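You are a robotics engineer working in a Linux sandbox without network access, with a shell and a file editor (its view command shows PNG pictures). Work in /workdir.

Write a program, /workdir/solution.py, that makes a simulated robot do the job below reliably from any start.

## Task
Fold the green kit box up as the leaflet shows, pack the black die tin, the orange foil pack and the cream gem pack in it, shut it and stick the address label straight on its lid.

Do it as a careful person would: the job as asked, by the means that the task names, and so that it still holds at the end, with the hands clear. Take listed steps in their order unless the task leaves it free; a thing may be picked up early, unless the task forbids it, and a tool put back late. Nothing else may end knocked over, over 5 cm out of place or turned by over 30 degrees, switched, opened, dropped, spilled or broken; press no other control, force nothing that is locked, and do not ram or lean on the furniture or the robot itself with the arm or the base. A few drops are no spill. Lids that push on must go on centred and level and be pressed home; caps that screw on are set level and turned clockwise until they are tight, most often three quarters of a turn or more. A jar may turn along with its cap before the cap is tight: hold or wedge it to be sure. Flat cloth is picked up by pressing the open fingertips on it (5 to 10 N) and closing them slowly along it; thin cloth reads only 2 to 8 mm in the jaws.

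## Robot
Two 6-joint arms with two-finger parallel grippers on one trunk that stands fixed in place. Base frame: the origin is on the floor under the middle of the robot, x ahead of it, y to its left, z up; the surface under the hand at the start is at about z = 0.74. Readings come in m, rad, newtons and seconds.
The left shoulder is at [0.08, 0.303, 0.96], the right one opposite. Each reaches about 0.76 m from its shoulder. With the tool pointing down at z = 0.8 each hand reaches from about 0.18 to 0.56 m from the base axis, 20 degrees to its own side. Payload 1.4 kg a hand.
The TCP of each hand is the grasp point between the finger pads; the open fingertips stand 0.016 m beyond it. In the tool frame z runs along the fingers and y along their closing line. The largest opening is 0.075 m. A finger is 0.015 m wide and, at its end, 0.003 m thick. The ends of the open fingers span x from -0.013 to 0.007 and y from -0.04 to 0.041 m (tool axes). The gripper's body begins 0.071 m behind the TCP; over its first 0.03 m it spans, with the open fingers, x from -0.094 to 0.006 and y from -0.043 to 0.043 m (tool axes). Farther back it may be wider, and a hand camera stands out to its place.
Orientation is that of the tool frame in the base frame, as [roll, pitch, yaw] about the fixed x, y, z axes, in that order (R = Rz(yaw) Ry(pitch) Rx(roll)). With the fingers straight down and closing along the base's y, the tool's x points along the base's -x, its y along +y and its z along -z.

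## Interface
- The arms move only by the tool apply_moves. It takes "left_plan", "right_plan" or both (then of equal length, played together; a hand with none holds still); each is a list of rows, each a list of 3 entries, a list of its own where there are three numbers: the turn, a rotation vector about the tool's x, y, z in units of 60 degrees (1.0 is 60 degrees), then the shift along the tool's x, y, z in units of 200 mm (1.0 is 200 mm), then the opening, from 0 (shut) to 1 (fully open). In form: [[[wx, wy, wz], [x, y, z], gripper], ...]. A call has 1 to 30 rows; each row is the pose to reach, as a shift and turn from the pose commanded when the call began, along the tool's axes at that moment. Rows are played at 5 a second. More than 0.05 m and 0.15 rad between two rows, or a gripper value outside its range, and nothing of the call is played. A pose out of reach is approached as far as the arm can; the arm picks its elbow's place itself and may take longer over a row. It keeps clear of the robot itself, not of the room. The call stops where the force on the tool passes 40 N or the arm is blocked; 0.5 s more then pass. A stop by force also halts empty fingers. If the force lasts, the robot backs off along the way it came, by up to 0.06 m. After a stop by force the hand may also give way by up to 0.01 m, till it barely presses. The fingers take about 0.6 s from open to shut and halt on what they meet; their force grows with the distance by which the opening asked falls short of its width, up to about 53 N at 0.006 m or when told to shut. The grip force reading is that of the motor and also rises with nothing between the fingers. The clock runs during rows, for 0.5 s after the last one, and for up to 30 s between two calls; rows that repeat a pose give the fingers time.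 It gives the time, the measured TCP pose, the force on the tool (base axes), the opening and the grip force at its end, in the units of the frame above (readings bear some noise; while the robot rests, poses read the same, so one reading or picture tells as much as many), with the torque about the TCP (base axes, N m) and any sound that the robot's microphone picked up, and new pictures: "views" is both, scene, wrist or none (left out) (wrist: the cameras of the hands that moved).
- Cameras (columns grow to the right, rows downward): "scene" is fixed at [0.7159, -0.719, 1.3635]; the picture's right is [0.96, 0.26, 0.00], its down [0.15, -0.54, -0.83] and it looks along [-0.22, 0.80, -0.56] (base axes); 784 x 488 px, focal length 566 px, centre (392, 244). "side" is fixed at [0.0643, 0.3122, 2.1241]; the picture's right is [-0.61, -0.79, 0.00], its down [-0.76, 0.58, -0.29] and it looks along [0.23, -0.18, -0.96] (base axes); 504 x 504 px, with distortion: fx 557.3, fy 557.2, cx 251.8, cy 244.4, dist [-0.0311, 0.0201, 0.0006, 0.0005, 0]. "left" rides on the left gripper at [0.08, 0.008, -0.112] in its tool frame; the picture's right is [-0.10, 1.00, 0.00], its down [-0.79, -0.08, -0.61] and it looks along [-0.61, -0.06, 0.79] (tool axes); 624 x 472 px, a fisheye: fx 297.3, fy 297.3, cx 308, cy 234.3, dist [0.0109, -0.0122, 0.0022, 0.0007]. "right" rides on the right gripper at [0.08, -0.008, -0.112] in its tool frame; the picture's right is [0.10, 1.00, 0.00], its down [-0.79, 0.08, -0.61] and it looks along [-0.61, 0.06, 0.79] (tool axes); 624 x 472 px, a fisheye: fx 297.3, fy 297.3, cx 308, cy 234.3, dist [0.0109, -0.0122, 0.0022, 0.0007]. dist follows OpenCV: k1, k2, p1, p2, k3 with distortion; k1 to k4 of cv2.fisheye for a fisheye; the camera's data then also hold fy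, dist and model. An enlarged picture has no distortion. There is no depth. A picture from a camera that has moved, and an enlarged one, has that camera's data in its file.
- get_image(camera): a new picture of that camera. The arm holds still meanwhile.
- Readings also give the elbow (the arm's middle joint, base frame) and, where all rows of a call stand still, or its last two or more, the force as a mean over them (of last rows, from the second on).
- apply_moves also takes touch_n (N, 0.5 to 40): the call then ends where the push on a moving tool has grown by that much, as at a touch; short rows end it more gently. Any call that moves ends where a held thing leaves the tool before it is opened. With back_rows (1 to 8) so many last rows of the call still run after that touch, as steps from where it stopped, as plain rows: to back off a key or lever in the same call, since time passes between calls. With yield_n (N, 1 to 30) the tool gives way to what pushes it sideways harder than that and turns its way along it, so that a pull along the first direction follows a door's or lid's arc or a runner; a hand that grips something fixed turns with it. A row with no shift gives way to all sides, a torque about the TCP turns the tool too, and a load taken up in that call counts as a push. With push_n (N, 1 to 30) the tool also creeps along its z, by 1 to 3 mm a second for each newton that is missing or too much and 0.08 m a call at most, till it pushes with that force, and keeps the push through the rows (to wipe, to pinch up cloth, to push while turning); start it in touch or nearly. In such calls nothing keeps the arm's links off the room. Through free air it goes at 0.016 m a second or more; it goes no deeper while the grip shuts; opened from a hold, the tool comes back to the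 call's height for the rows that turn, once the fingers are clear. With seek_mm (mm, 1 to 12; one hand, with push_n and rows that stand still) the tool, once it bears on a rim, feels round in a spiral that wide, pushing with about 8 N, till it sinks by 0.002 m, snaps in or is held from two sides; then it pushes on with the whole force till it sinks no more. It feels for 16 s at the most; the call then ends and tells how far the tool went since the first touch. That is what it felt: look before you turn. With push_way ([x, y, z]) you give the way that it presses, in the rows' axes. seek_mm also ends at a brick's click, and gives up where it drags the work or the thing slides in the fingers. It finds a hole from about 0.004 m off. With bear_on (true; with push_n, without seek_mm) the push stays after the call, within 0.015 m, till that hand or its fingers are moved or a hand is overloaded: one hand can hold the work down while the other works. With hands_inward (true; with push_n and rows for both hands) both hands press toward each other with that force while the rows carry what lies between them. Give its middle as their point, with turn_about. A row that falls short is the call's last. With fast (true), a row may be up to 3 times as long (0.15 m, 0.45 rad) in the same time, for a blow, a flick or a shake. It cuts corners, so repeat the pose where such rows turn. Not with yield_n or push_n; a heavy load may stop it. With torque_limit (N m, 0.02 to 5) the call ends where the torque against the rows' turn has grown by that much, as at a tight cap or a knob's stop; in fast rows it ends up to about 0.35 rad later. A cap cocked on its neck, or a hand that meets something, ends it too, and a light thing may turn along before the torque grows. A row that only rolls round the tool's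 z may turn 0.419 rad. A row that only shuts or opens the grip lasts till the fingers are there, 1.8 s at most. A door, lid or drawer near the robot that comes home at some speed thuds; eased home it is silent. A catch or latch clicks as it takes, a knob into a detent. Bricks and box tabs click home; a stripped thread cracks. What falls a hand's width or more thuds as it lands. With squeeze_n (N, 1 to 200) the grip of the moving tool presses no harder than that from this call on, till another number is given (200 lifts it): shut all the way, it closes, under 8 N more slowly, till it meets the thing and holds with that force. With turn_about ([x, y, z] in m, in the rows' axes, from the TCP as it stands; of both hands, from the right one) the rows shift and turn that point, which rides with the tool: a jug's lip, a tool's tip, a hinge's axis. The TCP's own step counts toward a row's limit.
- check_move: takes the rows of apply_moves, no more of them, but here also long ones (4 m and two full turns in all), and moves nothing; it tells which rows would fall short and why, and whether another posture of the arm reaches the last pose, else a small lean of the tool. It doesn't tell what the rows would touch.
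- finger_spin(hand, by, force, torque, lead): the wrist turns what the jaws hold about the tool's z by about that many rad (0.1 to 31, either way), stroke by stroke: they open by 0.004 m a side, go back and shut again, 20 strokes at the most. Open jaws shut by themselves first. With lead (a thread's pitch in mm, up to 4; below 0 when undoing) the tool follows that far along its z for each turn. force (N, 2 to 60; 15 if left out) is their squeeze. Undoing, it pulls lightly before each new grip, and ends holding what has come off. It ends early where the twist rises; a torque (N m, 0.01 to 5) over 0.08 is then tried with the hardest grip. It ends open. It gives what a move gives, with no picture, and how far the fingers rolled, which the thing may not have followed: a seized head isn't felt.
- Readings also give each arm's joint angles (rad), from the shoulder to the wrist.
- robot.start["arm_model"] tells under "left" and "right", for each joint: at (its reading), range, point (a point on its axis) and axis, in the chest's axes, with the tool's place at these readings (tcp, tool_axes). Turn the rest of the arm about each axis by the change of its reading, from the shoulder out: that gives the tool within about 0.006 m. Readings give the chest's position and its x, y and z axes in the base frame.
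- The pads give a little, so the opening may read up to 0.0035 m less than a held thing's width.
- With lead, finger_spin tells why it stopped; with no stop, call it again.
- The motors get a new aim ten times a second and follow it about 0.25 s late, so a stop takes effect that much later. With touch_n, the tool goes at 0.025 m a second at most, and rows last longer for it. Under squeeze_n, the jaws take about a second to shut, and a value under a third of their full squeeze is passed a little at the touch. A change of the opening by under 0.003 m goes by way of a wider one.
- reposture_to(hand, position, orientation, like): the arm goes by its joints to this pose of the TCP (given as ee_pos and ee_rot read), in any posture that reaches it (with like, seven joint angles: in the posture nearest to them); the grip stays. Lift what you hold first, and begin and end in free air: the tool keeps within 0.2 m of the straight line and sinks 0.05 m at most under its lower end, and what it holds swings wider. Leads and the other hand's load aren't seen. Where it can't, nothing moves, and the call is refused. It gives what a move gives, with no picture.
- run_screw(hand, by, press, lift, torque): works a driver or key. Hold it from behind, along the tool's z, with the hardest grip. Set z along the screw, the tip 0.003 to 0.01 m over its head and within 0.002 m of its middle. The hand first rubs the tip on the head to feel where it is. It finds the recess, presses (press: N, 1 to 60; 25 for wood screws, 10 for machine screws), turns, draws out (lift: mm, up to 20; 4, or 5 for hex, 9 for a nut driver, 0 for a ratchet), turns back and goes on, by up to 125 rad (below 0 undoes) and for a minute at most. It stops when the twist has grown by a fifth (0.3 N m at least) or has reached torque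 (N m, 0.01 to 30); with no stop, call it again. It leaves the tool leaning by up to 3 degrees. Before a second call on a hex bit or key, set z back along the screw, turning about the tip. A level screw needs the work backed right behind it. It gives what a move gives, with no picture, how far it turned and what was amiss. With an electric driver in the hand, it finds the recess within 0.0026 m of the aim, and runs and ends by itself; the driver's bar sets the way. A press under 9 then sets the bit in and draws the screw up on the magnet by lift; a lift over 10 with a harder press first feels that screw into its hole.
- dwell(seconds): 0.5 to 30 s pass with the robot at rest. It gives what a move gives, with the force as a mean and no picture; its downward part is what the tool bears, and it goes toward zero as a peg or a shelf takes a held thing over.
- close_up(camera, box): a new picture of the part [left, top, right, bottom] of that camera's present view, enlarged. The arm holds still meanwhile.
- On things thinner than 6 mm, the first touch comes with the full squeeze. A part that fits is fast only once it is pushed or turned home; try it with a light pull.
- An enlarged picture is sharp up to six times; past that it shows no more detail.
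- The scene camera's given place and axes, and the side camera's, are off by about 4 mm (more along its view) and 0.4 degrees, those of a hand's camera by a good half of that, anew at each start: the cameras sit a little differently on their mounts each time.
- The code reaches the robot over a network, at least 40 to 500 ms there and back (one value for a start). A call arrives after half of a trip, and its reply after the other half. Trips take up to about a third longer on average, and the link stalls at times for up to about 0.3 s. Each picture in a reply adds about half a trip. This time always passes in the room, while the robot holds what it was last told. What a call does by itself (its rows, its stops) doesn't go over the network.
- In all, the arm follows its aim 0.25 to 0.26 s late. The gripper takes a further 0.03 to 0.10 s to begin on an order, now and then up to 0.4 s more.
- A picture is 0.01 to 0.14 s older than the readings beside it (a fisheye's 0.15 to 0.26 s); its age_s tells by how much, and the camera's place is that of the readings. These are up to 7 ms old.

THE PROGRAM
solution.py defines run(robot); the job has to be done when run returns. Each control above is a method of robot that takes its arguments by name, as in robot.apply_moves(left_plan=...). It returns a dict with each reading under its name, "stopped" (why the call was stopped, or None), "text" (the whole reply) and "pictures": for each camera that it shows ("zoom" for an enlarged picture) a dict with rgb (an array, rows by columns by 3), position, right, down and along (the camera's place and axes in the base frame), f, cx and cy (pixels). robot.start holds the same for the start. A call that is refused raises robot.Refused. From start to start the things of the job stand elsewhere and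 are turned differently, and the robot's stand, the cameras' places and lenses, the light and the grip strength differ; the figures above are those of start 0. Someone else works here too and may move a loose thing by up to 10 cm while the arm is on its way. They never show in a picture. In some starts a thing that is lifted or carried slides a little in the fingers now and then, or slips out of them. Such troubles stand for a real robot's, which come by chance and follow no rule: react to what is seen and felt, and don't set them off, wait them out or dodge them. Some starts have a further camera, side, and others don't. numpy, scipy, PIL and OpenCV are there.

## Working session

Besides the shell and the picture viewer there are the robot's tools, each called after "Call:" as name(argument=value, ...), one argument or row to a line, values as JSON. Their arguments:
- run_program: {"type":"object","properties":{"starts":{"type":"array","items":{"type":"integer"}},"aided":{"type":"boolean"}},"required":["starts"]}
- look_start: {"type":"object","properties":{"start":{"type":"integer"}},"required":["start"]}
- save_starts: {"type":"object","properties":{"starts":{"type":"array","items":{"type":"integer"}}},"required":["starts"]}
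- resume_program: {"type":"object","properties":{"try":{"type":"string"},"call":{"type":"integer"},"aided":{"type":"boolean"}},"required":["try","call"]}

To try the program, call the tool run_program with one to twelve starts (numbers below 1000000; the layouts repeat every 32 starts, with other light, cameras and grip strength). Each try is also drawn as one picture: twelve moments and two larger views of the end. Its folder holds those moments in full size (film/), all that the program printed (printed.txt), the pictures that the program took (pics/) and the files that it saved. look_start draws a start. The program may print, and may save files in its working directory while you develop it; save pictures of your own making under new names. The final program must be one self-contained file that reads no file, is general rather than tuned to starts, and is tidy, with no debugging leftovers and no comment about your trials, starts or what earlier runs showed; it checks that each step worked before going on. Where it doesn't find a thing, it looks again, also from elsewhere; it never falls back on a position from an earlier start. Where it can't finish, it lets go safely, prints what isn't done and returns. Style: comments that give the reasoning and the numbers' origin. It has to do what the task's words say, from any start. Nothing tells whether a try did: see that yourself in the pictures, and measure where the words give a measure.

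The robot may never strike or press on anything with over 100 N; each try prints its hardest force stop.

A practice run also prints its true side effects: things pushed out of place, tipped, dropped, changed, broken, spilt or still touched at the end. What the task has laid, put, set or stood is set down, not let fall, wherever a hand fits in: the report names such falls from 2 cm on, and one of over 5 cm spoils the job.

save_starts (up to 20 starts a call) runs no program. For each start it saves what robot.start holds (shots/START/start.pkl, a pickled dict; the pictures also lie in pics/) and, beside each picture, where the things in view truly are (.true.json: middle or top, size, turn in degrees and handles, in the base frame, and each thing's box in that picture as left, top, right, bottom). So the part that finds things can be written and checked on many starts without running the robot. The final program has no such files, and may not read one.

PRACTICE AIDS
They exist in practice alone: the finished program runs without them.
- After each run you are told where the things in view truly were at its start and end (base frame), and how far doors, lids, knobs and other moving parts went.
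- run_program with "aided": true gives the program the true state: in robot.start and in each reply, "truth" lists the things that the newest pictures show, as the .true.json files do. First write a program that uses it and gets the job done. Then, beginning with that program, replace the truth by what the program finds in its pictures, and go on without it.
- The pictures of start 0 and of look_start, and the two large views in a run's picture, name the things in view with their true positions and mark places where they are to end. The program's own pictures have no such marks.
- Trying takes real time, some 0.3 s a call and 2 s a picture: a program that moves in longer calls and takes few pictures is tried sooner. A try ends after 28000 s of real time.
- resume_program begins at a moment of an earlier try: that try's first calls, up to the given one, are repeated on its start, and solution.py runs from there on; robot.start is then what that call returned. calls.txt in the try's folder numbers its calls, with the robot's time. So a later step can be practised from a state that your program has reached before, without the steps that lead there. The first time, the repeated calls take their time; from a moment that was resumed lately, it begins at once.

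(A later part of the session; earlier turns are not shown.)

```bash
cd /workdir; cat src/5_fold.py
```

```text
GRIP_Y = {1: -12, -1: -16}  # where each side wall is taken, clear of the other hand and the lid


class Folding(Survey):
    """From the flat blank to an open tray with both side walls locked."""

    def until(self, name, least, step, tries=3):
        """Repeat a step till the pictures show this crease bent by more than so much."""
        for _ in range(tries):
            if self.angles[name] > least:
                return
            try:
                self.recentre()
                step()
            except Blocked as reason:
                print(f'Trouble with the {name}: {reason}.')
                self.back_off()
                self.look({crease: angle for crease, angle in self.angles.items()
                           if crease == name or 'ear' in crease and self.box.panels[crease][0] == name})
        if self.angles[name] <= least:
            raise Unfinished(f'the {name} stays at {self.angles[name]:.0f} degrees and needs over {least}')

    def recentre(self):
        """Bring the box back if it has strayed further than the steps themselves nudge it."""
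        off = difference(self.target, self.box.place)
        if norm(off[3:]) < 25 and norm(off[:3]) < 10:
            return
        if self.angles['back wall'] < 30:
            self.place_blank()
        elif self.angles['lid'] < 30:
            self.hold_front(self.right)
            self.slide_box()

    def prise(self, arm, hinge, out, length, camera, to, pitch=0, squeeze=12, down=24):
        """Lift a flat panel's edge off the table, where no fingertip gets under it.

        One fingertip stands on the crease, the other grips the free edge, and the hand rolls.
        """
        def at(roll, gap, width, z=0, force=0, shift=0):
            lean = out * (np.degrees(3 / gap) + self.dip - roll) + camera * pitch
            return self.at(hinge + out * (length - gap + shift) + Z * (3 + z), lean[:2], camera, width,
                           fingertip(camera, -out, gap, min(pitch, 6)), -Z * force)

        def pressing(width, force):  # both fingertips share the force
            goal = at(0, gap, width, 0, force, 3)
            return goal.but(point=goal.point * (1, 0, 1))

        gap = min(JAWS, length + 7)
        while pitch < 20 and not arm.reaches(at(to, length, 0)):
            pitch += 4
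        self.go({arm: self.travel(arm, at(0, gap, gap, 14, shift=3))})
        self.go({arm: [at(0, gap, gap, shift=3), pressing(gap, down / 2), pressing(gap, down)]}, step=7)
        self.go({arm: [pressing(length - 8, down)]}, squeeze_n=squeeze)
        gap = arm.width
        self.go({arm: [at(roll, gap, length - 8, 0, down) for roll in np.linspace(0, to, int(to / 6) + 2)]})
        # A degree of tilt decides which fingertip bears. If it was the outer one, the inner one slid
        # onto the panel; if the outer one stood too high, the jaws have shut over the edge.
        self.dip += -0.5 if gap < length - 5 else 0.7 if arm.width < length - 6.5 else 0
        self.go({arm: [at(to, gap, JAWS, 0, 5), at(to, gap, JAWS, 10), at(to / 2, gap, JAWS, 70)]},
                squeeze_n=200)

    def hold_down(self, arm, x, y, lean=0):
        """Press on the blank, whose friction on the table then keeps it in place."""
        def at(z, force=0):
            return self.at((x, y, z), (arm.side * 21, lean), force=-Z * force)

        self.go({arm: self.travel(arm, at(16))})
        self.go({arm: [at(4), at(3, 12), at(2, 25)]}, step=6)

    def fold_over(self, arm, hinge, out, length, span, camera, start, to, leans, wedge=0, firm=0, dwell=0):
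        """Get a fingertip under a prised panel and push it along its arc, far past upright.

        Leans gives the hand's lean at 0, 60 and 120 degrees. A steep finger hardly gets under
        the edge, so it presses on that with the force wedge and lifts it by friction.
        """
        reach = length - 15

        def at(angle, radius, z=0, extra=0, inward=0, push=1):
            along, ahead = out * cos(angle) + Z * sin(angle), Z * cos(angle) - out * sin(angle)
            behind = np.interp(angle, (0, 40, 90), (0, 4, 8))  # where the finger's side bears
            lean = [np.interp(angle, (0, 60, 120), part) for part in zip(*leans)]
            force = ahead * (push * resistance(angle - start * (start > 50), span, radius) + extra)
            return self.at(hinge + along * radius - ahead * behind + Z * (1.5 + z), lean, camera,
                           force=force - along * inward)

        if start > 50:  # it already stands
            first = start - 20
            self.go({arm: self.travel(arm, at(first, reach))})
        else:
            first, z = 0, 1 + wedge / 4
            self.go({arm: self.travel(arm, at(0, length + 8, 15))})
            self.go({arm: [at(0, length + 6, z), at(0, length - 8, z, inward=wedge)]}, step=6)
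        self.go({arm: [at(angle, np.interp(angle, (10, 55), (length - 9, reach)),
                          inward=np.interp(angle, (25, 50), (wedge, 0)))
                       for angle in np.linspace(first, to - firm, 12)[1:]]})
        if firm:
            self.go({arm: [at(to, reach, extra=firm)]}, step=4)
        self.rig.wait(dwell)  # a crease that is held bent for some seconds keeps more
        self.go({arm: [at(angle, reach, push=0) for angle in np.linspace(to - 15, 65, 4)]
                 + [at(65, reach, 55, push=0)]})

    def fold_till(self, name, least, fold, to):
        """Fold a panel over again and again, further each time, till it rests at that angle."""
        def step():
            nonlocal to
            fold(to)
            if self.angles[name] > least - 20:
                to += np.clip(least - self.angles[name], 0, 10)

        self.until(name, least, step, 5)

    def prise_sides(self):
        """While all else is flat and out of the way, lift the edges that are needed later."""
        for side in (1, -1):
            arm, out, self.dip = self.arm(side), side * X, 0
            wall, ear = sided(side, 'inner wall'), sided(side, 'back ear')

            def lift_wall():
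                self.prise(arm, out * 174.1, out, 67.1, NEAR, 42)
                self.rest({wall: 14})

            def lift_ear():
                self.prise(arm, out * 95 + Y * 90, out, 57.4, NEAR, 36, pitch=25)
                self.rest({ear: 12})

            self.until(wall, 11, lift_wall, 8)
            self.until(ear, 8, lift_ear, 8)

    def raise_front_wall(self):
        arm, hinge = self.left, np.array([-40, -61.5, 0])

        def lift():
            begun = self.angles['front wall'] > 3  # this long crease is stiff, so it takes two goes
            self.prise(arm, hinge, NEAR, 69.4, -X, 36 if begun else 24, 10, 14, 21)
            self.rest({'front wall': 12 if begun else 5})

        def fold(to):
            self.until('front wall', 10, lift, 9)
            self.hold_down(self.right, 55, 30)
            # From 134 degrees on its ears meet the table and bend back, which takes 10 N more.
            self.fold_over(arm, hinge, NEAR, 69.4, 190, -X, self.angles['front wall'], to,
                           ((-15, -5), (-20, -15), (-25, -15)), wedge=4, firm=10, dwell=6)
            self.park(self.right)
            self.park(self.left, y=55)  # from its usual place a hand sees this wall edge-on
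            self.look({'front wall': 87, 'left front ear': -20, 'right front ear': -20})

        self.target, self.dip = self.square, 0
        # If it leaned out further, its ears would stand too high for the side walls to roll over.
        self.fold_till('front wall', 84, fold, 159)

    def turn_in_ears(self):
        """An ear under 84 degrees hangs over its side wall and keeps that from coming up."""
        for turn_in, name, sides, to in ((self.turn_front_ear, 'front ear', (-1, 1), 156),
                                         (self.turn_back_ear, 'back ear', (1, -1), 162)):
            for side in sides:
                self.fold_till(sided(side, name), 84, lambda angle: turn_in(side, angle), to)

    def turn_front_ear(self, side, to):
        """The wall is soft from its folding, so the other hand holds it upright."""
        arm, holder = self.arm(side), self.arm(-side)
        upright = min(self.angles['front wall'], 89)
        slope, wall = upright - 90, self.panel('front wall', {'front wall': upright})
        start = self.angles[sided(side, 'front ear')]

        def at(angle, push=1, clear=0):
            along, ahead = side * X * cos(angle) + Z * sin(angle), Z * cos(angle) - side * X * sin(angle)
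            behind = clear + np.interp(angle, (0, 60, 90, 160), (20, 14, 5, 8))
            return self.at(carry(wall, (side * 95, -103.5, 1.5) + along * 43 - ahead * behind),
                           (side * np.interp(angle, (0, 90), (10, 22)), slope),
                           force=wall[:3, :3] @ ahead * push * resistance(angle - start, 63, 43))

        self.pinch(holder, self.at(carry(wall, (-side * 62, -103.5, 1.5)), (-side * 30, slope), -side * X))
        self.go({arm: self.travel(arm, at(start, 0, 8))})
        self.go({arm: [at(angle) for angle in np.linspace(start, to, 14)]})
        self.go({arm: [at(angle, 0) for angle in np.linspace(to - 15, 70, 4)] + [at(70, 0, 110)]})
        self.release(holder)
        self.rest({sided(side, 'front ear'): 87})

    def turn_back_ear(self, side, to):
        """Done before the back wall goes up: the standing ears are then its handles."""
        arm, ear, lean = self.arm(side), sided(side, 'back ear'), 42
        while lean > 12 and not self.clears_feeder(arm, self.at((side * 160, 90, 2), (side * lean, 0))):
            lean -= 3
        self.hold_down(self.arm(-side), -side * 42, 28)
        self.fold_over(arm, side * X * 95 + Y * 90, side * X, 57.4, 63, NEAR, self.angles[ear], to,
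                       [(side * each, 0) for each in (lean, min(35, lean + 10), 25)],
                       wedge=np.interp(lean, (18, 42), (3.5, 1.5)), dwell=3)
        self.rest({ear: 87})

    def on_ear(self, arm, angle, lag, ear=90, ahead=0, down=0):
        """A hold on a back ear, with the hand leaning by lag less than the wall has risen."""
        along, up = (94, 28) if arm is self.right else (101, 27)
        wall = self.panel('back wall', {'back wall': angle})
        spot = carry(wall, (arm.side * (95 + up * cos(ear)), along, 1.5 + up * sin(ear)))
        return self.at(spot, (0, lag - angle), force=unit(np.cross(X, spot - Y * 61.5)) * ahead - Z * down)

    def take_ear(self, arm, most, height):
        """Pinch a back ear, with as much lag as is in reach; gives that lag."""
        angle, ear = self.angles['back wall'], self.angles[sided(arm.side, 'back ear')]
        for lag in min(most, angle + 14) - np.arange(0, 36, 2):
            goal = self.on_ear(arm, angle, lag, (ear + 90) / 2)
            if arm.reaches(goal, goal.backed(35)):
                break
        self.pinch(arm, goal, 38, height)
        return lag

    def turn_back_wall(self, arm, lag, start, to):
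        """The pads alone would slip round, so a push along the arc does part of the turning."""
        self.go({arm: [self.on_ear(arm, angle, lag, 90, np.interp(angle, (55, 85), (3.5, 2)),
                                   np.interp(angle, (20, 45), (1, 7)))
                       for angle in np.linspace(start, to, 8)]})

    def raise_back_wall(self):
        """Turn the wall by its ears, with the hand turning as the wall does.

        A hand's camera meets the front wall at 44 degrees of lean, or at 57 once the back wall is
        upright, so the hands take turns. One always holds the blank, or the lid would tip it over.
        The left one keeps its hold, since the ears do not let this crease be folded over.
        """
        left, right = self.rig.arms
        for _ in range(5):
            low, lag = self.angles['back wall'] < 30, None
            with suppress(Blocked):
                if low:
                    self.start_back_wall()
                lag = self.take_ear(left, 43, 140)
            with suppress(Blocked):
                if low:
                    self.release(right, back=60)
                    self.hold_down(right, 142, -15, -20)
                if lag is not None and self.stand_back_wall(lag):
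                    self.go({right: [self.over(right.goal, 30), self.at((220, -30, 110), (10, -20))]})
                    return
            # Let go, the wall keeps under half of its angle, and a new hold turns it further.
            self.release(left, back=60)
            self.park(left)
            self.look({'back wall': 0.45 * self.angles['back wall'], 'left back ear': 85})
        raise Unfinished('the back wall does not come upright')

    def start_back_wall(self):
        """The right hand takes the wall half way, where the left one can get a hold that goes all the way."""
        start = self.angles['back wall']
        self.hold_down(self.left, -30, -20)
        lag = self.take_ear(self.right, start + 6, 110)
        half = min(45, lag + 43)
        self.turn_back_wall(self.right, lag, start, half)
        self.park(self.left)
        self.look({'back wall': half - 2, 'left back ear': 82})

    def stand_back_wall(self, lag):
        """Over 91 degrees the wall would stand in the inner walls' way; tells if it is just under."""
        start, to = self.angles['back wall'], min(88, lag + 56)
        for _ in range(3):
            self.turn_back_wall(self.left, lag, start, to)
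            self.angles['left back ear'] = 90
            self.look({'back wall': min(to, 88)})
            if 85 < self.angles['back wall'] < 90.5:
                return True
            start, to = to, min(to + 88 - self.angles['back wall'], lag + 58, 98)
            if self.angles['back wall'] + to - start < 85:
                break
        return False

    def hold_front(self, arm, down=10, x=45, up=46, lean=44):
        """Pinch the front wall, set it upright and press the box on the table."""
        def at(angle, force=0):
            spot = carry(self.panel('front wall', {'front wall': angle}), (arm.side * x, -61.5 - up, 1.5))
            return self.at(spot, (arm.side * lean, angle - 90), arm.side * X, force=-Z * force)

        self.pinch(arm, at(self.angles['front wall']))
        self.go({arm: [at(90, down / 2), at(90, down)]})
        self.look({'front wall': 90})

    def on_inner_wall(self, side, angles, far, lean, force, outside=None, pitch=24, y=None):
        """The inner fingertip pushes the inner wall; the outer one, if at all, stands at that x."""
        wall = self.panel(sided(side, 'inner wall'), side_wall(side, *angles))
        spot = carry(wall, (side * (174.1 + far), GRIP_Y[side] if y is None else y, -1.2))
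        width = min(JAWS, (outside - side * spot[0]) / cos(lean)) if outside else 0
        return self.at(spot, (side * lean, -pitch), NEAR, width, fingertip(NEAR, -side * X, width, 6),
                       wall[:3, 2] * force)

    def lift_wall(self, side, lean=32):
        """Stand a side wall up: the shut fingers' back carries its prised edge, then goes behind it."""
        arm, bent = self.arm(side), self.angles[sided(side, 'inner wall')]

        def edge(angles, depth, lean, inward=0, force=0, shift=0, pitch=10):
            wall = self.panel(sided(side, 'inner wall'), side_wall(side, *angles))
            spot = carry(wall, (side * 241.2, GRIP_Y[side], 0)) + shift
            contact = (0, fingertip(NEAR, -side * X, 0)[1] * (2.5 + depth / 7), TIP[2] - depth)
            return self.at(spot, (side * lean, -pitch), NEAR, 0, contact,
                           wall[:3, 2] * force - side * X * inward)

        outer, top = (self.angles[sided(side, name)] for name in ('outer wall', 'wall top'))
        start, press = (outer, top, bent), np.interp(lean, (12, 32), (4.5, 3))
        depth = min(20, (67 * sin(outer + top + bent) + 76 * sin(outer) - 3) / cos(lean))
        self.go({arm: self.travel(arm, edge(start, depth, lean, shift=side * X * 9 + Z * 8))})
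        self.go({arm: [edge(start, depth, lean, shift=side * X * 7), edge(start, depth, lean, press)]},
                step=6)
        # The edge is held by friction alone, which creeps, so the wall goes up in one move.
        carried = [edge((max(outer, angle), 3, bent + more), max(depth, deep), lean + (32 - lean) * part,
                        press * hard, 1.5, pitch=10 + 8 * part)
                   for angle, more, deep, part, hard in ((5, 3, 0, 0, 1), (13, 5, 15, 0.2, 0.9),
                                                         (24, 5, 20, 0.6, 0.6), (36, 5, 24, 1, 0.3))]
        pushed = [self.on_inner_wall(side, (angle, 3, bent + 5), far, slant, 2)
                  for angle, far, slant in ((52, 46, 32), (65, 42, 32), (78, 42, 30), (90, 42, 30))]
        self.go({arm: carried + pushed})
        self.look(side_wall(side, 88, 4, bent + 4))

    def roll_wall(self, side):
        """Roll the inner wall over the ears, till the double wall lies between the open jaws."""
        self.go({self.arm(side): [
            self.on_inner_wall(side, (90, top, inner), far, lean, force, outside, pitch, y)
            for top, inner, far, lean, force, outside, pitch, y in (
                (8, 32, 43, 30, 2, 108, 27, -8), (10, 50, 44, 30, 3.5, 108, 30, -2),
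                (12, 63, 45, 30, 3.5, 107, 33, 4), (14, 76, 48, 25, 3.5, 103, 36, 10),
                (14, 91, 50, 18, 3.5, 101, 36, 12), (14, 106, 52, 10, 3.5, 100.5, 36, 12),
                (14, 121, 54, 3, 3.5, 100.5, 36, 12), (14, 136, 54, 0, 3.5, 100.5, 36, 12))]}, step=10)

    def squeeze_wall(self, side):
        """Shut the jaws low on the double wall and press its tabs home; tells if they clicked.

        Pitched by 36 degrees, the hand bears on the wall's top with its palm. With the jaws over
        10.7 mm apart the tabs stand beside their slots; under 9.4 mm the pads' friction holds all.
        """
        def at(z, width):
            return self.at((side * (99.5 - max(width, 10) / 2), -36, 72 + z), (0, -36), NEAR, width, PALM)

        arm, clicks = self.arm(side), self.rig.clicks
        self.go({arm: [at(11, 26), at(9, 16), at(9, 8), at(9, 8), at(9, 8)]}, squeeze_n=200)
        for width in (10, 9.5, 10.4, 9, 10):
            self.go({arm: [at(7, 16)]}, rest=1)
            self.go({arm: [at(7, width)]}, rest=2)
            self.press(arm, at(1, width), 27, 1)
            self.go({arm: [arm.goal.but(width=15)]}, rest=2)
            if self.rig.clicks >= clicks + 2:
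                self.press(arm, at(0, 15), 27, 1)  # the tabs click a mm or two before they are home
                break
        self.release(arm, 26, 100)
        return self.rig.clicks > clicks

    def lock_wall(self, side, lean=32):
        """Roll a side wall over its ears and click it home, while the other hand keeps its hold."""
        arm, outer = self.arm(side), sided(side, 'outer wall')
        for _ in range(4):
            with suppress(Blocked):
                self.lift_wall(side, lean)
                if self.angles[outer] > 70:
                    self.roll_wall(side)
                    if self.squeeze_wall(side):
                        break
            self.release(arm, max(arm.width, 26), 60)
            self.park(arm)
            self.look(side_wall(side, 0.5 * self.angles[outer], 0, 20))
        else:
            raise Unfinished(f'the tabs of the {outer} do not click home')
        self.park(arm)
        self.angles.update({sided(side, name): 90 for name in ('front ear', 'back ear')},
                           **side_wall(side, 90, 85, 95))

    def lock_right(self):
        self.target = self.roomy
        self.recentre()
        self.raise_back_wall()
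        # Leaning by 32 degrees the hand needs 100 mm beside the blank, by 12 degrees half that.
        gap = self.feeder_gap(carry(self.box.place, RIGHT_END)).min()
        self.lock_wall(1, np.interp(gap, (50, 75, 100), (12, 20, 32)))
        self.release(self.left, back=60)
        self.rest({'front wall': 88, 'back wall': 85})

    def lock_left(self):
        lack = max(0, 22 - self.clearance(carry(self.square, LEFT_END)).min())
        self.target = self.square @ pose(place=X * lack)
        self.recentre()
        self.hold_front(self.right)
        self.lock_wall(-1)
        # The tray needs less room than the blank, so it can go to the middle.
        self.target = flat_pose(self.target[0, 3], np.clip(self.target[1, 3], -30, 15), -90)
        self.slide_box()

    def slide_box(self):
        """Draw the tray to where it is worked, by the front wall that the right hand holds."""
        self.look()
        here = self.box.place
        hold = self.right.goal.but(tool=self.right.tool, force=(0, 0, 0))
        self.go({self.right: [hold, hold.but(tool=self.target @ inverse(here) @ hold.tool)]}, step=15)
        self.box.place = self.right.tool @ inverse(hold.tool) @ here
        self.box.place = flat_pose(*self.box.place[:2, 3], yaw_of(self.box.place))
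        self.release(self.right)
        self.rest()
```

```bash
cd /workdir; cat src/2_arm.py; cat src/7_shut.py; cat /tmp/d.py; cat dev/ed.py
```

```text
# ---------------------------------------------------------------------------- the arms

# The links as robot.start["arm_model"] gives them, with the upper arm upright, the forearm
# level and the fingers down: the step from each joint to the next, and the next one's axis.
LINKS = [((0, 0, 0), Z), ((20, 0, 220), Y), ((0, 0, 264), Y),
         ((245, 0, 60), Y), ((0, 0, -74), X), ((0, 0, 0), Z)]
WRIST = np.array([-44, 0, -166.3])  # where the last two axes meet, in the tool frame
FLANGE = inverse(pose(np.diag([-1., 1, -1]), WRIST))
# The joints' ranges from that posture, less 2 degrees so that no row ends at a stop.
LOWEST = np.array([-140, -86, -86, -176, -86, -116])
HIGHEST = np.array([140, 116, 83, -4, 86, 116])
# N mm a degree, measured by pressing on the table. The wrist is the soft part: a fingertip
# gives way sideways by 3.5 mm a newton.
STIFFNESS = np.radians([370, 370, 370, 19, 16, 12]) * 1000
TIP = (0, 0, 16)  # the end of the shut fingers, in the tool frame
PALM = (6, 0, -64)  # the edge of the rack between the fingers' roots
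JAWS = 75  # the largest opening

# Balls that cover a hand, as x, y, z and radius in the tool frame. They tell what the robot
# hides in a picture. A finger's y counts from its pad.
FINGER_BALLS = np.array([(0, 1, 10, 9), (-7, 3, -3, 15), (-14, 6, -19, 22),
                         (-9, 15, -46, 25), (-42, 12, -44, 22), (-72, 12, -58, 22)], float)
BODY_BALLS = np.array([(-16, 26, -80, 27), (-16, -26, -80, 27), (-70, 26, -80, 30),
                       (-70, -26, -80, 30), (-44, 0, -120, 42), (-44, 0, -170, 48),
                       (20, 0, -128, 17), (52, 0, -128, 17), (94, 0, -126, 32)], float)

# What separates an arm's readings from the truth, and how large each part may be expected to
# be: the joints' zeros, their sag per N m, their play, the turn and shift of the arm's foot
# and those of its camera's mount (the last from the task's "good half" of 0.4 deg and 4 mm).
ZEROS, SAG, PLAY, FOOT, MOUNT = (slice(i, i + 6) for i in range(0, 30, 6))
ERROR_SIZES = np.repeat([2, 2, 0.3, 0.3, 0.3, 0.3, 0.4, 4, 0.2, 2], 3)


def camera_pose(picture):
    axes = np.array([picture[axis] for axis in ('right', 'down', 'along')]).T
    return pose(rotation(rotation_vector(axes)), np.array(picture['position']) * 1000 - Z * TABLE)


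class Goal:
    """A true tool pose with an opening, and the force that a point of the tool is to exert."""

    def __init__(self, tool, width=None, force=(0, 0, 0), point=TIP):
        self.tool, self.width = tool, width
        self.force, self.point = np.array(force, float), np.array(point, float)

    def but(self, **changes):
        return Goal(**{**vars(self), **changes})

    def shifted(self, shift):
        return self.but(tool=pose(place=shift) @ self.tool)

    def backed(self, distance):
        return self.shifted(-self.tool[:3, 2] * distance)

    def toward(self, other, part):
        step = difference(self.tool, other.tool) * part
        share = part if self.force.any() and other.force.any() else float(other.force.any())
        return Goal(self.tool @ twist(step), self.width + (other.width - self.width) * part,
                    self.force + (other.force - self.force) * part,
                    self.point + (other.point - self.point) * share)


class Arm:
    """One arm: its kinematics, its errors, its last readings and what it was last told."""

    def __init__(self, name, reply):
        self.name = name
        self.side = 1 if name == 'right' else -1  # its side along the box's x
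        self.foot = np.array([60, -300 * self.side, 0.])
        self.errors = np.zeros(len(ERROR_SIZES))
        self.read(reply)
        self.mount = inverse(self.reading) @ camera_pose(reply['pictures'][name])
        self.settle()

    def read(self, reply):
        roll, pitch, yaw = np.degrees(reply[self.name + '_ee_rot'])
        self.reading = pose(rotation(Z * yaw) @ rotation(Y * pitch) @ rotation(X * roll),
                            np.array(reply[self.name + '_ee_pos']) * 1000 - Z * TABLE)
        self.width = reply[self.name + '_width'] * 1000
        self.force = np.array(reply[self.name + '_wrist_force'])

    def settle(self):
        """At the start and after a stop the robot's command is about where the tool stands."""
        width = self.goal.width if hasattr(self, 'goal') else min(self.width, JAWS)
        self.command, self.goal, self.synced = self.reading, Goal(self.tool, width), False

    @property
    def tool(self):
        return self.truth(self.reading)

    def chain(self, joints):
        """The tool's pose, and each joint's place and axis."""
        turn, place, places, axes = np.eye(3), self.foot, [], []
        for (step, axis), angle in zip(LINKS, joints):
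            place = place + turn @ step
            places.append(place)
            axes.append(turn @ axis)
            turn = turn @ rotation(axis * angle)
        return pose(turn, place) @ FLANGE, np.array(places), np.array(axes)

    def joints(self, tool):
        """The joint angles for a tool pose, and by how much it is out of reach (0 if not)."""
        wrist = carry(tool, WRIST) - self.foot
        swing = atan(wrist[1], wrist[0])
        fingers = rotation(-Z * swing) @ tool[:3, 2]
        pitch, yaw = atan(-fingers[0], -fingers[2]), np.degrees(np.arcsin(fingers[1].clip(-1, 1)))
        (out, _, up), (_, _, upper), (ahead, _, crank), (_, _, drop) = (s for s, _ in LINKS[1:5])
        x = np.hypot(*wrist[:2]) - out - drop * sin(pitch)
        z = wrist[2] - up - drop * cos(pitch)
        fore = np.hypot(ahead, crank)
        span = (x * x + z * z - upper ** 2 - fore ** 2) / (2 * upper * fore)
        bend = np.degrees(np.arccos(np.clip(span, -1, 1)))
        shoulder = atan(x, z) - atan(fore * sin(bend), upper + fore * cos(bend))
        elbow = bend - atan(ahead, crank)
        hand = rotation(Z * swing) @ rotation(Y * pitch) @ rotation(X * yaw)
        roll = yaw_of(hand.T @ tool[:3, :3] @ FLANGE[:3, :3].T)
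        joints = np.array([swing, shoulder, elbow, pitch - shoulder - elbow, yaw, roll])
        excess = np.maximum(0, np.maximum(LOWEST - joints, joints - HIGHEST)).sum()
        # Near full stretch the tool ends centimetres off its command, and with the fourth joint
        # near its stop that begins sooner.
        return joints, excess + 100 * max(0, span - 0.92) + max(0, min(joints[3] + 11, -elbow - 36))

    def posture(self, reading):
        """The joint angles at a reading, and the torques of the arm's own weight in N m."""
        joints = self.joints(reading)[0]
        tool, places, axes = self.chain(joints)
        # Rough masses of a light arm, each with the last joint that carries it. The fitted
        # sag takes up their scale.
        masses = [((places[1] + places[2]) / 2, 0.6, 1), (places[2], 0.6, 1),
                  ((places[2] + places[3]) / 2, 0.5, 2), (places[3], 0.45, 2),
                  (places[4], 0.8, 3), (carry(tool, (-30, 0, -90)), 0.6, 5)]
        torques = np.zeros(6)
        for place, mass, last in masses:
            lever = place - places
            turning = axes[:, 1] * lever[:, 0] - axes[:, 0] * lever[:, 1]
            torques[:last + 1] += 0.00981 * mass * turning[:last + 1]
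        return joints, torques

    def bent(self, posture, errors):
        """The true tool pose in a posture."""
        joints, torques = posture
        joints = (joints + errors[ZEROS] + errors[SAG] * torques
                  + errors[PLAY] * np.tanh(torques / 0.1))
        return twist(errors[FOOT], self.foot + Z * 180) @ self.chain(joints)[0]

    def truth(self, reading):
        return self.bent(self.posture(reading), self.errors)

    def reading_for(self, tool):
        """What the arm reads when its tool truly has this pose."""
        reading = tool
        for _ in range(3):
            posture = self.posture(reading)
            reading = tool @ inverse(self.bent(posture, self.errors)) @ self.chain(posture[0])[0]
        return reading

    def reaches(self, *goals, spare=0):
        """Whether these goals are in reach, with so many degrees to spare in each joint."""
        postures = (self.joints(self.reading_for(goal.tool)) for goal in goals)
        return all(excess == 0 and np.minimum(joints - LOWEST, HIGHEST - joints).min() >= spare
                   for joints, excess in postures)

    def between(self, start, end, part):
        """A goal on the way. The last joint cannot turn right round, so wide turns go by the joints."""
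        goal = start.toward(end, part)
        first, last = self.joints(start.tool)[0], self.joints(end.tool)[0]
        if abs(first[5] - last[5]) > 120 and part < 1:
            goal.tool[:3, :3] = self.chain(first + (last - first) * part)[0][:3, :3]
        return goal

    def command_for(self, goal):
        """The pose to command for a goal: corrected, within reach, and set off by its force."""
        reading = self.reading_for(goal.tool)
        point = carry(reading, goal.point)
        joints, excess = self.joints(reading)
        # At the edge of its reach the tool leans about its working point, by 25 degrees at most.
        across = rotation(Z * joints[0]) @ Y
        for _ in range(25):
            if excess == 0:
                break
            leans = [twist(np.r_[way * axis, 0, 0, 0], point) @ reading
                     for axis in (across, Z) for way in (1, -1)]
            reading = min(leans, key=lambda lean: self.joints(lean)[1])
            joints, excess = self.joints(reading)
        if excess:
            raise Blocked(f'the {self.name} arm does not reach {point.round()}')
        # The joints are springs: a force comes from commanding each one past its place.
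        _, places, axes = self.chain(joints)
        torques = (axes * np.cross(point - places, goal.force)).sum(1)
        return self.chain(np.clip(joints + torques / STIFFNESS, LOWEST - 1, HIGHEST + 1))[0]

    def balls(self, goal=None):
        """Centres and radii of balls that cover the arm, as it stands or at a goal."""
        tool, width = (goal.tool, goal.width) if goal else (self.tool, self.width)
        finger = FINGER_BALLS + (0, width / 2, 0, 0)
        hand = np.vstack([finger, finger * (1, -1, 1, 1), BODY_BALLS])
        _, places, axes = self.chain(self.joints(self.reading_for(tool))[0])
        links = [places[i] + (places[i + 1] - places[i]) * part
                 for i in (1, 2) for part in np.linspace(0, 1, 6)]
        links = np.array(links + [places[4] + axes[4] * 66])  # and the wrist's motor
        return (np.vstack([carry(tool, hand[:, :3]), links]),
                np.r_[hand[:, 3], np.full(len(links), 55)])


class Rig:
    """Both arms, moved together through goals in true poses."""

    def __init__(self, robot):
        self.robot = robot
        self.left, self.right = Arm('left', robot.start), Arm('right', robot.start)
        self.arms = (self.left, self.right)
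        self.scene_error = np.eye(4)
        self.clicks, self.still = 0, True
        self.carriers = {'left': self.left, 'right': self.right, 'scene': None}
        self.gains = {camera: View(robot.start['pictures'][camera], self, arm, 1).cast()
                      for camera, arm in self.carriers.items()}

    def other(self, arm):
        return self.left if arm is self.right else self.right

    def call(self, control, **arguments):
        reply = getattr(self.robot, control)(**arguments)
        self.still = control == 'dwell'
        for arm in self.arms:
            arm.read(reply)
        heard = re.search(r'heard:(.*)', reply['text'])
        self.clicks += heard[1].count('click') if heard else 0
        return reply

    def wait(self, seconds):
        self.call('dwell', seconds=seconds)

    def rows(self, paths, step):
        """Cut paths into rows that the robot takes: for each its leg, goals and commands."""
        goals = {arm: arm.goal for arm in paths}
        rows = [(0, goals, {arm: arm.command for arm in paths})]
        for leg in range(max(map(len, paths.values()))):
            ends = {arm: path[min(leg, len(path) - 1)] for arm, path in paths.items()}
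            ends = {arm: end if end.width is not None else end.but(width=goals[arm].width)
                    for arm, end in ends.items()}
            gaps = [difference(goals[arm].tool, ends[arm].tool) for arm in paths]
            count = max(max(norm(gap[3:]) / step, norm(gap[:3]) / 7.5) for gap in gaps)
            parts = list(np.linspace(0, 1, max(1, int(np.ceil(count - 1e-6))) + 1)[1:])
            done = 0
            while parts:
                between = {arm: arm.between(goals[arm], ends[arm], parts[0]) for arm in paths}
                commands = {arm: arm.command_for(between[arm]) for arm in paths}
                gaps = [difference(rows[-1][2][arm], commands[arm]) for arm in paths]
                # A row may span 50 mm and 8.6 degrees; a change of force counts toward that.
                if all(norm(gap[3:]) < 49 and norm(gap[:3]) < 8.5 for gap in gaps):
                    rows.append((leg, between, commands))
                    done = parts.pop(0)
                elif parts[0] - done > 1e-3:
                    parts.insert(0, (done + parts[0]) / 2)
                else:
                    raise Blocked('a path leaves the reach of its arm')
            goals = ends
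        return rows[1:]

    def play(self, rows, options):
        """Play rows; if the robot stops, give the reason and the leg that it was on."""
        for first in range(0, len(rows), 30):
            batch, plans = rows[first:first + 30], {}
            for _, goals, commands in batch:
                for arm, command in commands.items():
                    step = difference(arm.command, command)
                    plans.setdefault(arm.name + '_plan', []).append(
                        [(step[:3] / 60).tolist(), (step[3:] / 200).tolist(),
                         float(np.clip(goals[arm].width / JAWS, 0, 1))])
            reply = self.call('apply_moves', **plans, **options)
            # A row at which the robot would meet itself ends the call just as a stop does.
            short = re.search(r'\w+ hand out of reach.*', reply['text'])
            stop = reply['stopped'] or short and short[0]
            row = re.search(r'row (\d+)', stop or '')
            leg, goals, commands = batch[min(int(row[1]), len(batch)) - 1 if row else -1]
            for arm in commands:
                arm.goal, arm.command = goals[arm], commands[arm]
            if stop:
                for arm in self.arms:
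                    arm.settle()
                return stop, leg
        return None, None

    def go(self, paths, step=40, rest=0, carrying=False, **options):
        """Move arms along their lists of goals, by step mm a row, then rest for some rows."""
        holding = {arm: [arm.goal] for arm in self.arms if arm not in paths}
        for _ in range(4):
            rows = self.rows(paths, step)
            stop, leg = self.play(rows + rows[-1:] * rest, options)
            if stop is None:
                return
            if 'left the tool' not in stop:
                break
            if carrying:
                raise Dropped(stop)
            # Card that slides out of the jaws also ends a call. Go on from there, and renew
            # the push of the other hand, which any stop takes away.
            paths = {**{arm: path[min(leg, len(path) - 1):] for arm, path in paths.items()},
                     **holding}
        raise Blocked(stop)

    def sync(self, arm):
        """In free air, command a pose outright, since rows only count from the last command."""
        if arm.synced:
            return
        matrix, place = arm.command[:3, :3], (arm.command[:3, 3] + Z * TABLE) / 1000
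        angles = [atan(matrix[2, 1], matrix[2, 2]), -np.degrees(np.arcsin(matrix[2, 0])),
                  yaw_of(matrix)]
        try:
            reply = self.call('reposture_to', hand=arm.name, position=place.tolist(),
                              orientation=np.radians(angles).tolist())
        except self.robot.Refused:
            return
        arm.synced = not reply['stopped']

    def view(self, camera):
        if not self.still:  # a picture is older than its readings, so let the arms come to rest
            self.wait(0.5)
        picture = self.robot.get_image(camera=camera)['pictures'][camera]
        arm = self.carriers[camera]
        if arm:  # a picture comes without readings, but its camera's place is one
            arm.reading = camera_pose(picture) @ inverse(arm.mount)
        return View(picture, self, arm, self.gains[camera])



BACK = 84.4  # the back wall's angle, as the locked side walls hold it


class Shutting(Packing):
    """Folding the lid's flap and wings and tucking them in."""

    def prepare_lid(self):
        """The flap's spring is to hold the lid shut, so it is folded only to about 62 degrees.

        Under 55 a finger that pushes it would slide off, with the lid giving way instead.
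        """
        self.fold_till('flap', 57.5, self.fold_flap, 106)
        for side in (-1, 1):
            self.fold_till(sided(side, 'wing'), 85, lambda to: self.fold_wing(side, to), 154)

    def shut_lid(self):
        """A lid whose flap is not inside springs back to 60 degrees or less."""
        self.until('lid', 80, self.tuck_lid, 4)
        self.angles.update({'back wall': BACK, 'lid': 180 - BACK, 'flap': 84})

    def lid_panel(self, name, back, lid, angle=0):
        return self.panel(name, {'back wall': back, 'lid': lid, **({} if name == 'lid' else {name: angle})})

    def fold_flap(self, to):
        """The left hand holds the lid while the right one bends the flap at its top."""
        arm, holder = self.right, self.left

        def held(back, lid, force=0):
            spot = carry(self.lid_panel('lid', back, lid), (-68, 188.5, 1.5))
            return self.at(spot, (-70, 90 - back - lid), -X, force=-Z * force)

        def at(angle, clear=3, push=1):
            flap = self.lid_panel('flap', 89, 0, angle)
            return self.at(carry(flap, (15, 298.2, -clear)), (50, -np.interp(angle, (0, 60), (8, 25))), X,
                           force=flap[:3, 2] * push * resistance(angle, 164, 48))

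        right, near = self.box.place[:3, 0], -self.box.place[:3, 1]
        self.pinch(holder, held(self.angles['back wall'], self.angles['lid']), 44, 140, 95)
        self.go({holder: [held(89, 0, 6)]})
        self.go({arm: [self.over(arm.goal, 130), at(0, 20).shifted(right * 120 + near * 60),
                       at(0, 20).shifted(right * 100), at(0, 20)]})
        for part in np.array_split(np.linspace(0, to, 10), 2):
            self.go({arm: [at(angle) for angle in part]})
        self.rig.wait(6)
        self.go({arm: [at(angle, push=0) for angle in np.linspace(to - 15, 55, 4)] + [at(55, 25, 0)]})
        self.go({arm: [arm.goal.shifted(right * 130), self.aside(arm)]})
        self.release(holder, 30, 100)
        self.rest({'flap': 62})

    def fold_wing(self, side, to):
        """Push a wing round, low on the lid, which gives a little; the other hand holds the box."""
        arm, name = self.arm(side), sided(side, 'wing')
        self.hold_front(self.arm(-side), 12, 38, 47, 50)
        back, lid = self.angles['back wall'], self.angles['lid']

        def at(angle, radius=48, clear=3, push=1, give=1):
            stages = (0, 15, 60, 90, 120, 170)
            back_gives = np.interp(angle, stages, (back, 90, 90, 88, 84, 84)) - back
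            lid_gives = np.interp(angle, stages, (0, 4, 3, 0, -2, -4))
            wing = self.lid_panel(name, back + give * back_gives, lid + give * lid_gives, angle)
            return self.at(carry(wing, (side * (86.8 + radius), 192.5, -clear)),
                           (side * 55, -np.interp(angle, (20, 90), (10, 45))), side * X,
                           force=wing[:3, 2] * push * resistance(angle, 107, 48))

        self.go({arm: [self.over(arm.goal, 130), self.at((side * 185, -10, 135), (side * 40, 0), side * X),
                       at(0, 95, 18), at(0, 50, 18)]})
        for part in np.array_split(np.linspace(0, to, 14), 4):
            self.go({arm: [at(angle) for angle in part]})
        self.rig.wait(3)
        self.go({arm: [at(angle, push=0, give=0.3) for angle in np.linspace(to - 20, 75, 5)]
                 + [at(75, clear=50, push=0, give=0)]})
        self.release(self.arm(-side))
        self.rest({name: 92})

    def tuck_lid(self):
        """Lower the lid, and push its flap in behind the front wall on the way."""
        rest = np.clip(self.angles['flap'], 35, 70)
        self.lower_lid()
        along = self.hold_side_wall()
        try:
            self.push_flap(rest, along)
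            self.press_lid(along)
        finally:
            free = self.left.goal.but(force=(0, 0, 0))
            self.go({self.left: [free.shifted(Z * 5), free.shifted(Z * 70)]})
        self.angles['back wall'] = BACK
        self.rest({'lid': 96})

    def lower_lid(self):
        """The back of the right fingers draws the lid's upper edge toward the robot and down.

        They slope by about 45 degrees, so that the box neither slides nor tips.
        """
        def at(lid, push=1, clear=0):
            lean, force = np.interp(lid, (0, 57), (29, 20)), np.interp(lid, (0, 57), (3, 2))
            ahead = NEAR * cos(lean + 13) - Z * sin(lean + 13)  # their taper adds 13 degrees
            edge = carry(self.lid_panel('lid', BACK, lid), (60, 250.2, 0))
            contact = (6, 6.5 * fingertip(X, NEAR, 0)[1], TIP[2] - 29)
            return self.at(edge - ahead * clear, (52, -lean), X, 0, contact, ahead * force * push)

        arm, start = self.right, min(self.angles['lid'] + self.angles['back wall'] - BACK, 55)
        self.go({arm: self.travel(arm, at(start, 0, 18), 245)})
        self.go({arm: [at(start, 0)] + [at(lid) for lid in np.linspace(start, 57, 8)[1:]]}, step=20)
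        self.look({'lid': 59})
        if self.angles['lid'] < 36:
            self.go({arm: [self.over(arm.goal, 245)]})
            raise Blocked('the lid has not come down')

    def over_lid(self, along, lid, force=26, z=0):
        """The left hand's outer fingertip is on the side wall, its inner one on the lid at this angle."""
        slope, gap = 180 - BACK - lid, 74
        rise = 57.7 * sin(slope) / cos(slope) + 1.5 / cos(slope) - 1.9  # of the lid, 58 mm from its crease
        return self.at((along, 16, 72 + z), (-np.degrees(np.arcsin(rise / gap)), -8), NEAR, gap,
                       fingertip(NEAR, -X, gap, 2), -Z * force)

    def hold_side_wall(self):
        """The box slides at 3 N, so the left hand presses on it; gives the x at which it does.

        The same hand keeps the lid from springing up, and rolls it down as the flap goes in.
        """
        arm, along = self.left, -93

        def at(force=0, z=0):
            return self.over_lid(along, 57, force, z)

        self.go({arm: self.travel(arm, at(z=20), 150)})
        for _ in range(3):  # the wall's top is 7 mm wide, and a push in free air would swing the tip off it
            self.go({arm: [at(z=3), at(z=-2)]}, step=6, rest=1)
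            self.go({arm: [at(10), at(18), at(26)]})
            off = self.miss(arm)
            if off[2] > -8:
                return along
            self.go({arm: [at(z=20)]})
            along += 3 if off[0] < -6 else -3
        self.go({arm: [at(z=70)]})
        raise Blocked('the left hand finds no hold on the side wall')

    def push_flap(self, rest, along, to=110, force=5.2):
        """Bend the flap till it clears the front wall, from 98 degrees on, and lower it behind that."""
        def at(lid, angle, force=0, clear=3, radius=43, x=-35):
            flap = self.lid_panel('flap', BACK, lid, angle)
            return self.at(carry(flap, (x, 250.2 + radius, -clear)), (52, -15), X, force=flap[:3, 2] * force)

        def lag():
            return self.miss(holder)[1] - self.miss(arm)[1]

        arm, holder = self.right, self.left
        self.go({arm: [arm.goal.but(force=(0, 0, 0)).shifted(Z * 35),
                       at(55, rest, 0, 30, 16, 30), at(55, rest, 0, 26)]})
        self.go({arm: [at(55, angle, force * (angle - rest) / (to - rest))
                       for angle in np.linspace(rest, to, 7)]}, step=15, rest=1)
        for _ in range(2):
            if lag() > 4:
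                force += min(lag(), 7) / 3.5
                self.go({arm: [at(56, to, force)]}, rest=1)
        bent = lag() > -11  # a finger that has slid off the flap swings far ahead
        if bent:
            self.go({arm: [at(62, to, force), at(67, to, force), at(71, to - 3, force - 0.5)],
                     holder: [self.over_lid(along, lid) for lid in (64, 70, 75)]})
        self.go({arm: [at(70, 100, 0, 20), at(66, 100, 0, 30).shifted(Z * 20),
                       self.aside(arm, 200, -80, 140)]})
        self.look({'lid': 70})
        if self.angles['flap'] < 75:  # it lies on the wall; pressing on would spoil both creases
            raise Blocked('the flap has missed the box')

    def press_lid(self, along):
        """The inner fingertip alone takes the lid home: the outer one could jam in the gap beside it."""
        def at(lid, force, lean=6):
            held = self.over_lid(along, lid)
            inner = held.point * (1, -1, 1)
            spot = carry(inverse(self.box.place) @ held.tool, inner)
            return self.at((along + 71, *spot[1:]), (lean, -8), NEAR, held.width, inner, -Z * force)

        arm, force = self.left, 6  # for the crease and the flap's friction
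        self.go({arm: [self.over_lid(along, 76, 4), at(77, 4, -8), at(80, 5)]})
        self.go({arm: [at(lid, force) for lid in (85, 90, 94, 97)]}, rest=1)
        if self.miss(arm)[2] > 1.5:  # the tip gives by 0.4 mm a newton
            self.go({arm: [at(97, force + min(self.miss(arm)[2] / 0.4, 12))]}, rest=1)
        self.rig.wait(5)
import sys; sys.path[:0]=['/workdir','/workdir/dev']
from dry import *
def gaps(F,P):
    o=carry(inverse(F),P)[:,:2]; z=P[:,2]
    fe=np.hypot(norm(np.maximum(0,abs(o-(0,38))-FEEDER[:2]/2)),np.maximum(0,z-75)).min()
    la=np.hypot(norm(np.maximum(0,abs(o)-(30,45))),np.maximum(0,z-75)).min()
    return fe,la
class D(Dry):
    def play(s,rows,options):
        f=s.feeder
        for r in rows:
            s.feeder=None; Dry.play(s,[r],options); s.feeder=f
            a,b=gaps(f,np.vstack(list(hand(s.right).values())))
            if a<15: s.note('FEED',round(a))
            if b<15: s.note('LAB',round(b))
        return None,None
if __name__=='__main__':
  print('wing holder')
  for x,up,lean in ((38,47,50),(45,47,42),(50,52,38),(55,54,36),(60,54,32)):
    for box in ((400,15,-90),(400,45,-90)):
        j=D(*box); j.feeder=flat_pose(340,-242,-125,75)
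        j.angles.update({k:90 for k in j.angles if 'ear' in k or 'outer' in k}); j.angles.update({'front wall':88,'back wall':85,'right wall top':85,'left wall top':85,'right inner wall':95,'left inner wall':95,'flap':62})
        j.skip=('front wall','wing','lid','flap','back','left')
        hf=j.hold_front; j.hold_front=lambda arm,d,*a: hf(arm,d,x,up,lean)
        j.fold_wing(-1,154); print((x,up,lean),box,j.report())
  for box in ((400,15,-90),(400,45,-90),(400,70,-90),(385,70,-90),(385,45,-90)):
        j=D(*box); j.feeder=flat_pose(340,-242,-125,75)
        j.angles.update({k:90 for k in j.angles if 'ear' in k or 'outer' in k}); j.angles.update({'front wall':88,'back wall':85,'right wall top':85,'left wall top':85,'right inner wall':95,'left inner wall':95})
        j.prepare_lid(); j.look=lambda m=None:(j.angles.update(m or {}),j.angles.update(flap=100)); j.tuck_lid(); j.turn_box=lambda t:(print('turn'),setattr(j.box,'place',j.box.place@twist(np.r_[Z*t,0,0,0],X*45)))
        try: h=j.plan_peel(); print('peel',h[1],h[0][:3,0].round(1))
        except Unfinished as e: print(e)
        print(box,j.report())
"""edit helpers: method(file,name,text) replaces a whole method; sub(file,old,new) must match once"""
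import re,glob
def path(n): return glob.glob(f'/workdir/src/{n}_*.py')[0]
def sub(n,old,new,count=1):
    p=path(n); s=open(p).read(); assert s.count(old)==count,(s.count(old),old); open(p,'w').write(s.replace(old,new))
def method(n,name,text):
    p=path(n); s=open(p).read(); m=re.search(rf'^    def {name}\(.*?(?=^    def |^    @|^\S|\Z)',s,re.S|re.M); assert m,name
    tail=re.search(r'\n*\Z',m[0])[0]
    open(p,'w').write(s[:m.start()]+(text.strip('\n')+tail if text else tail[2:])+s[m.end():])
```

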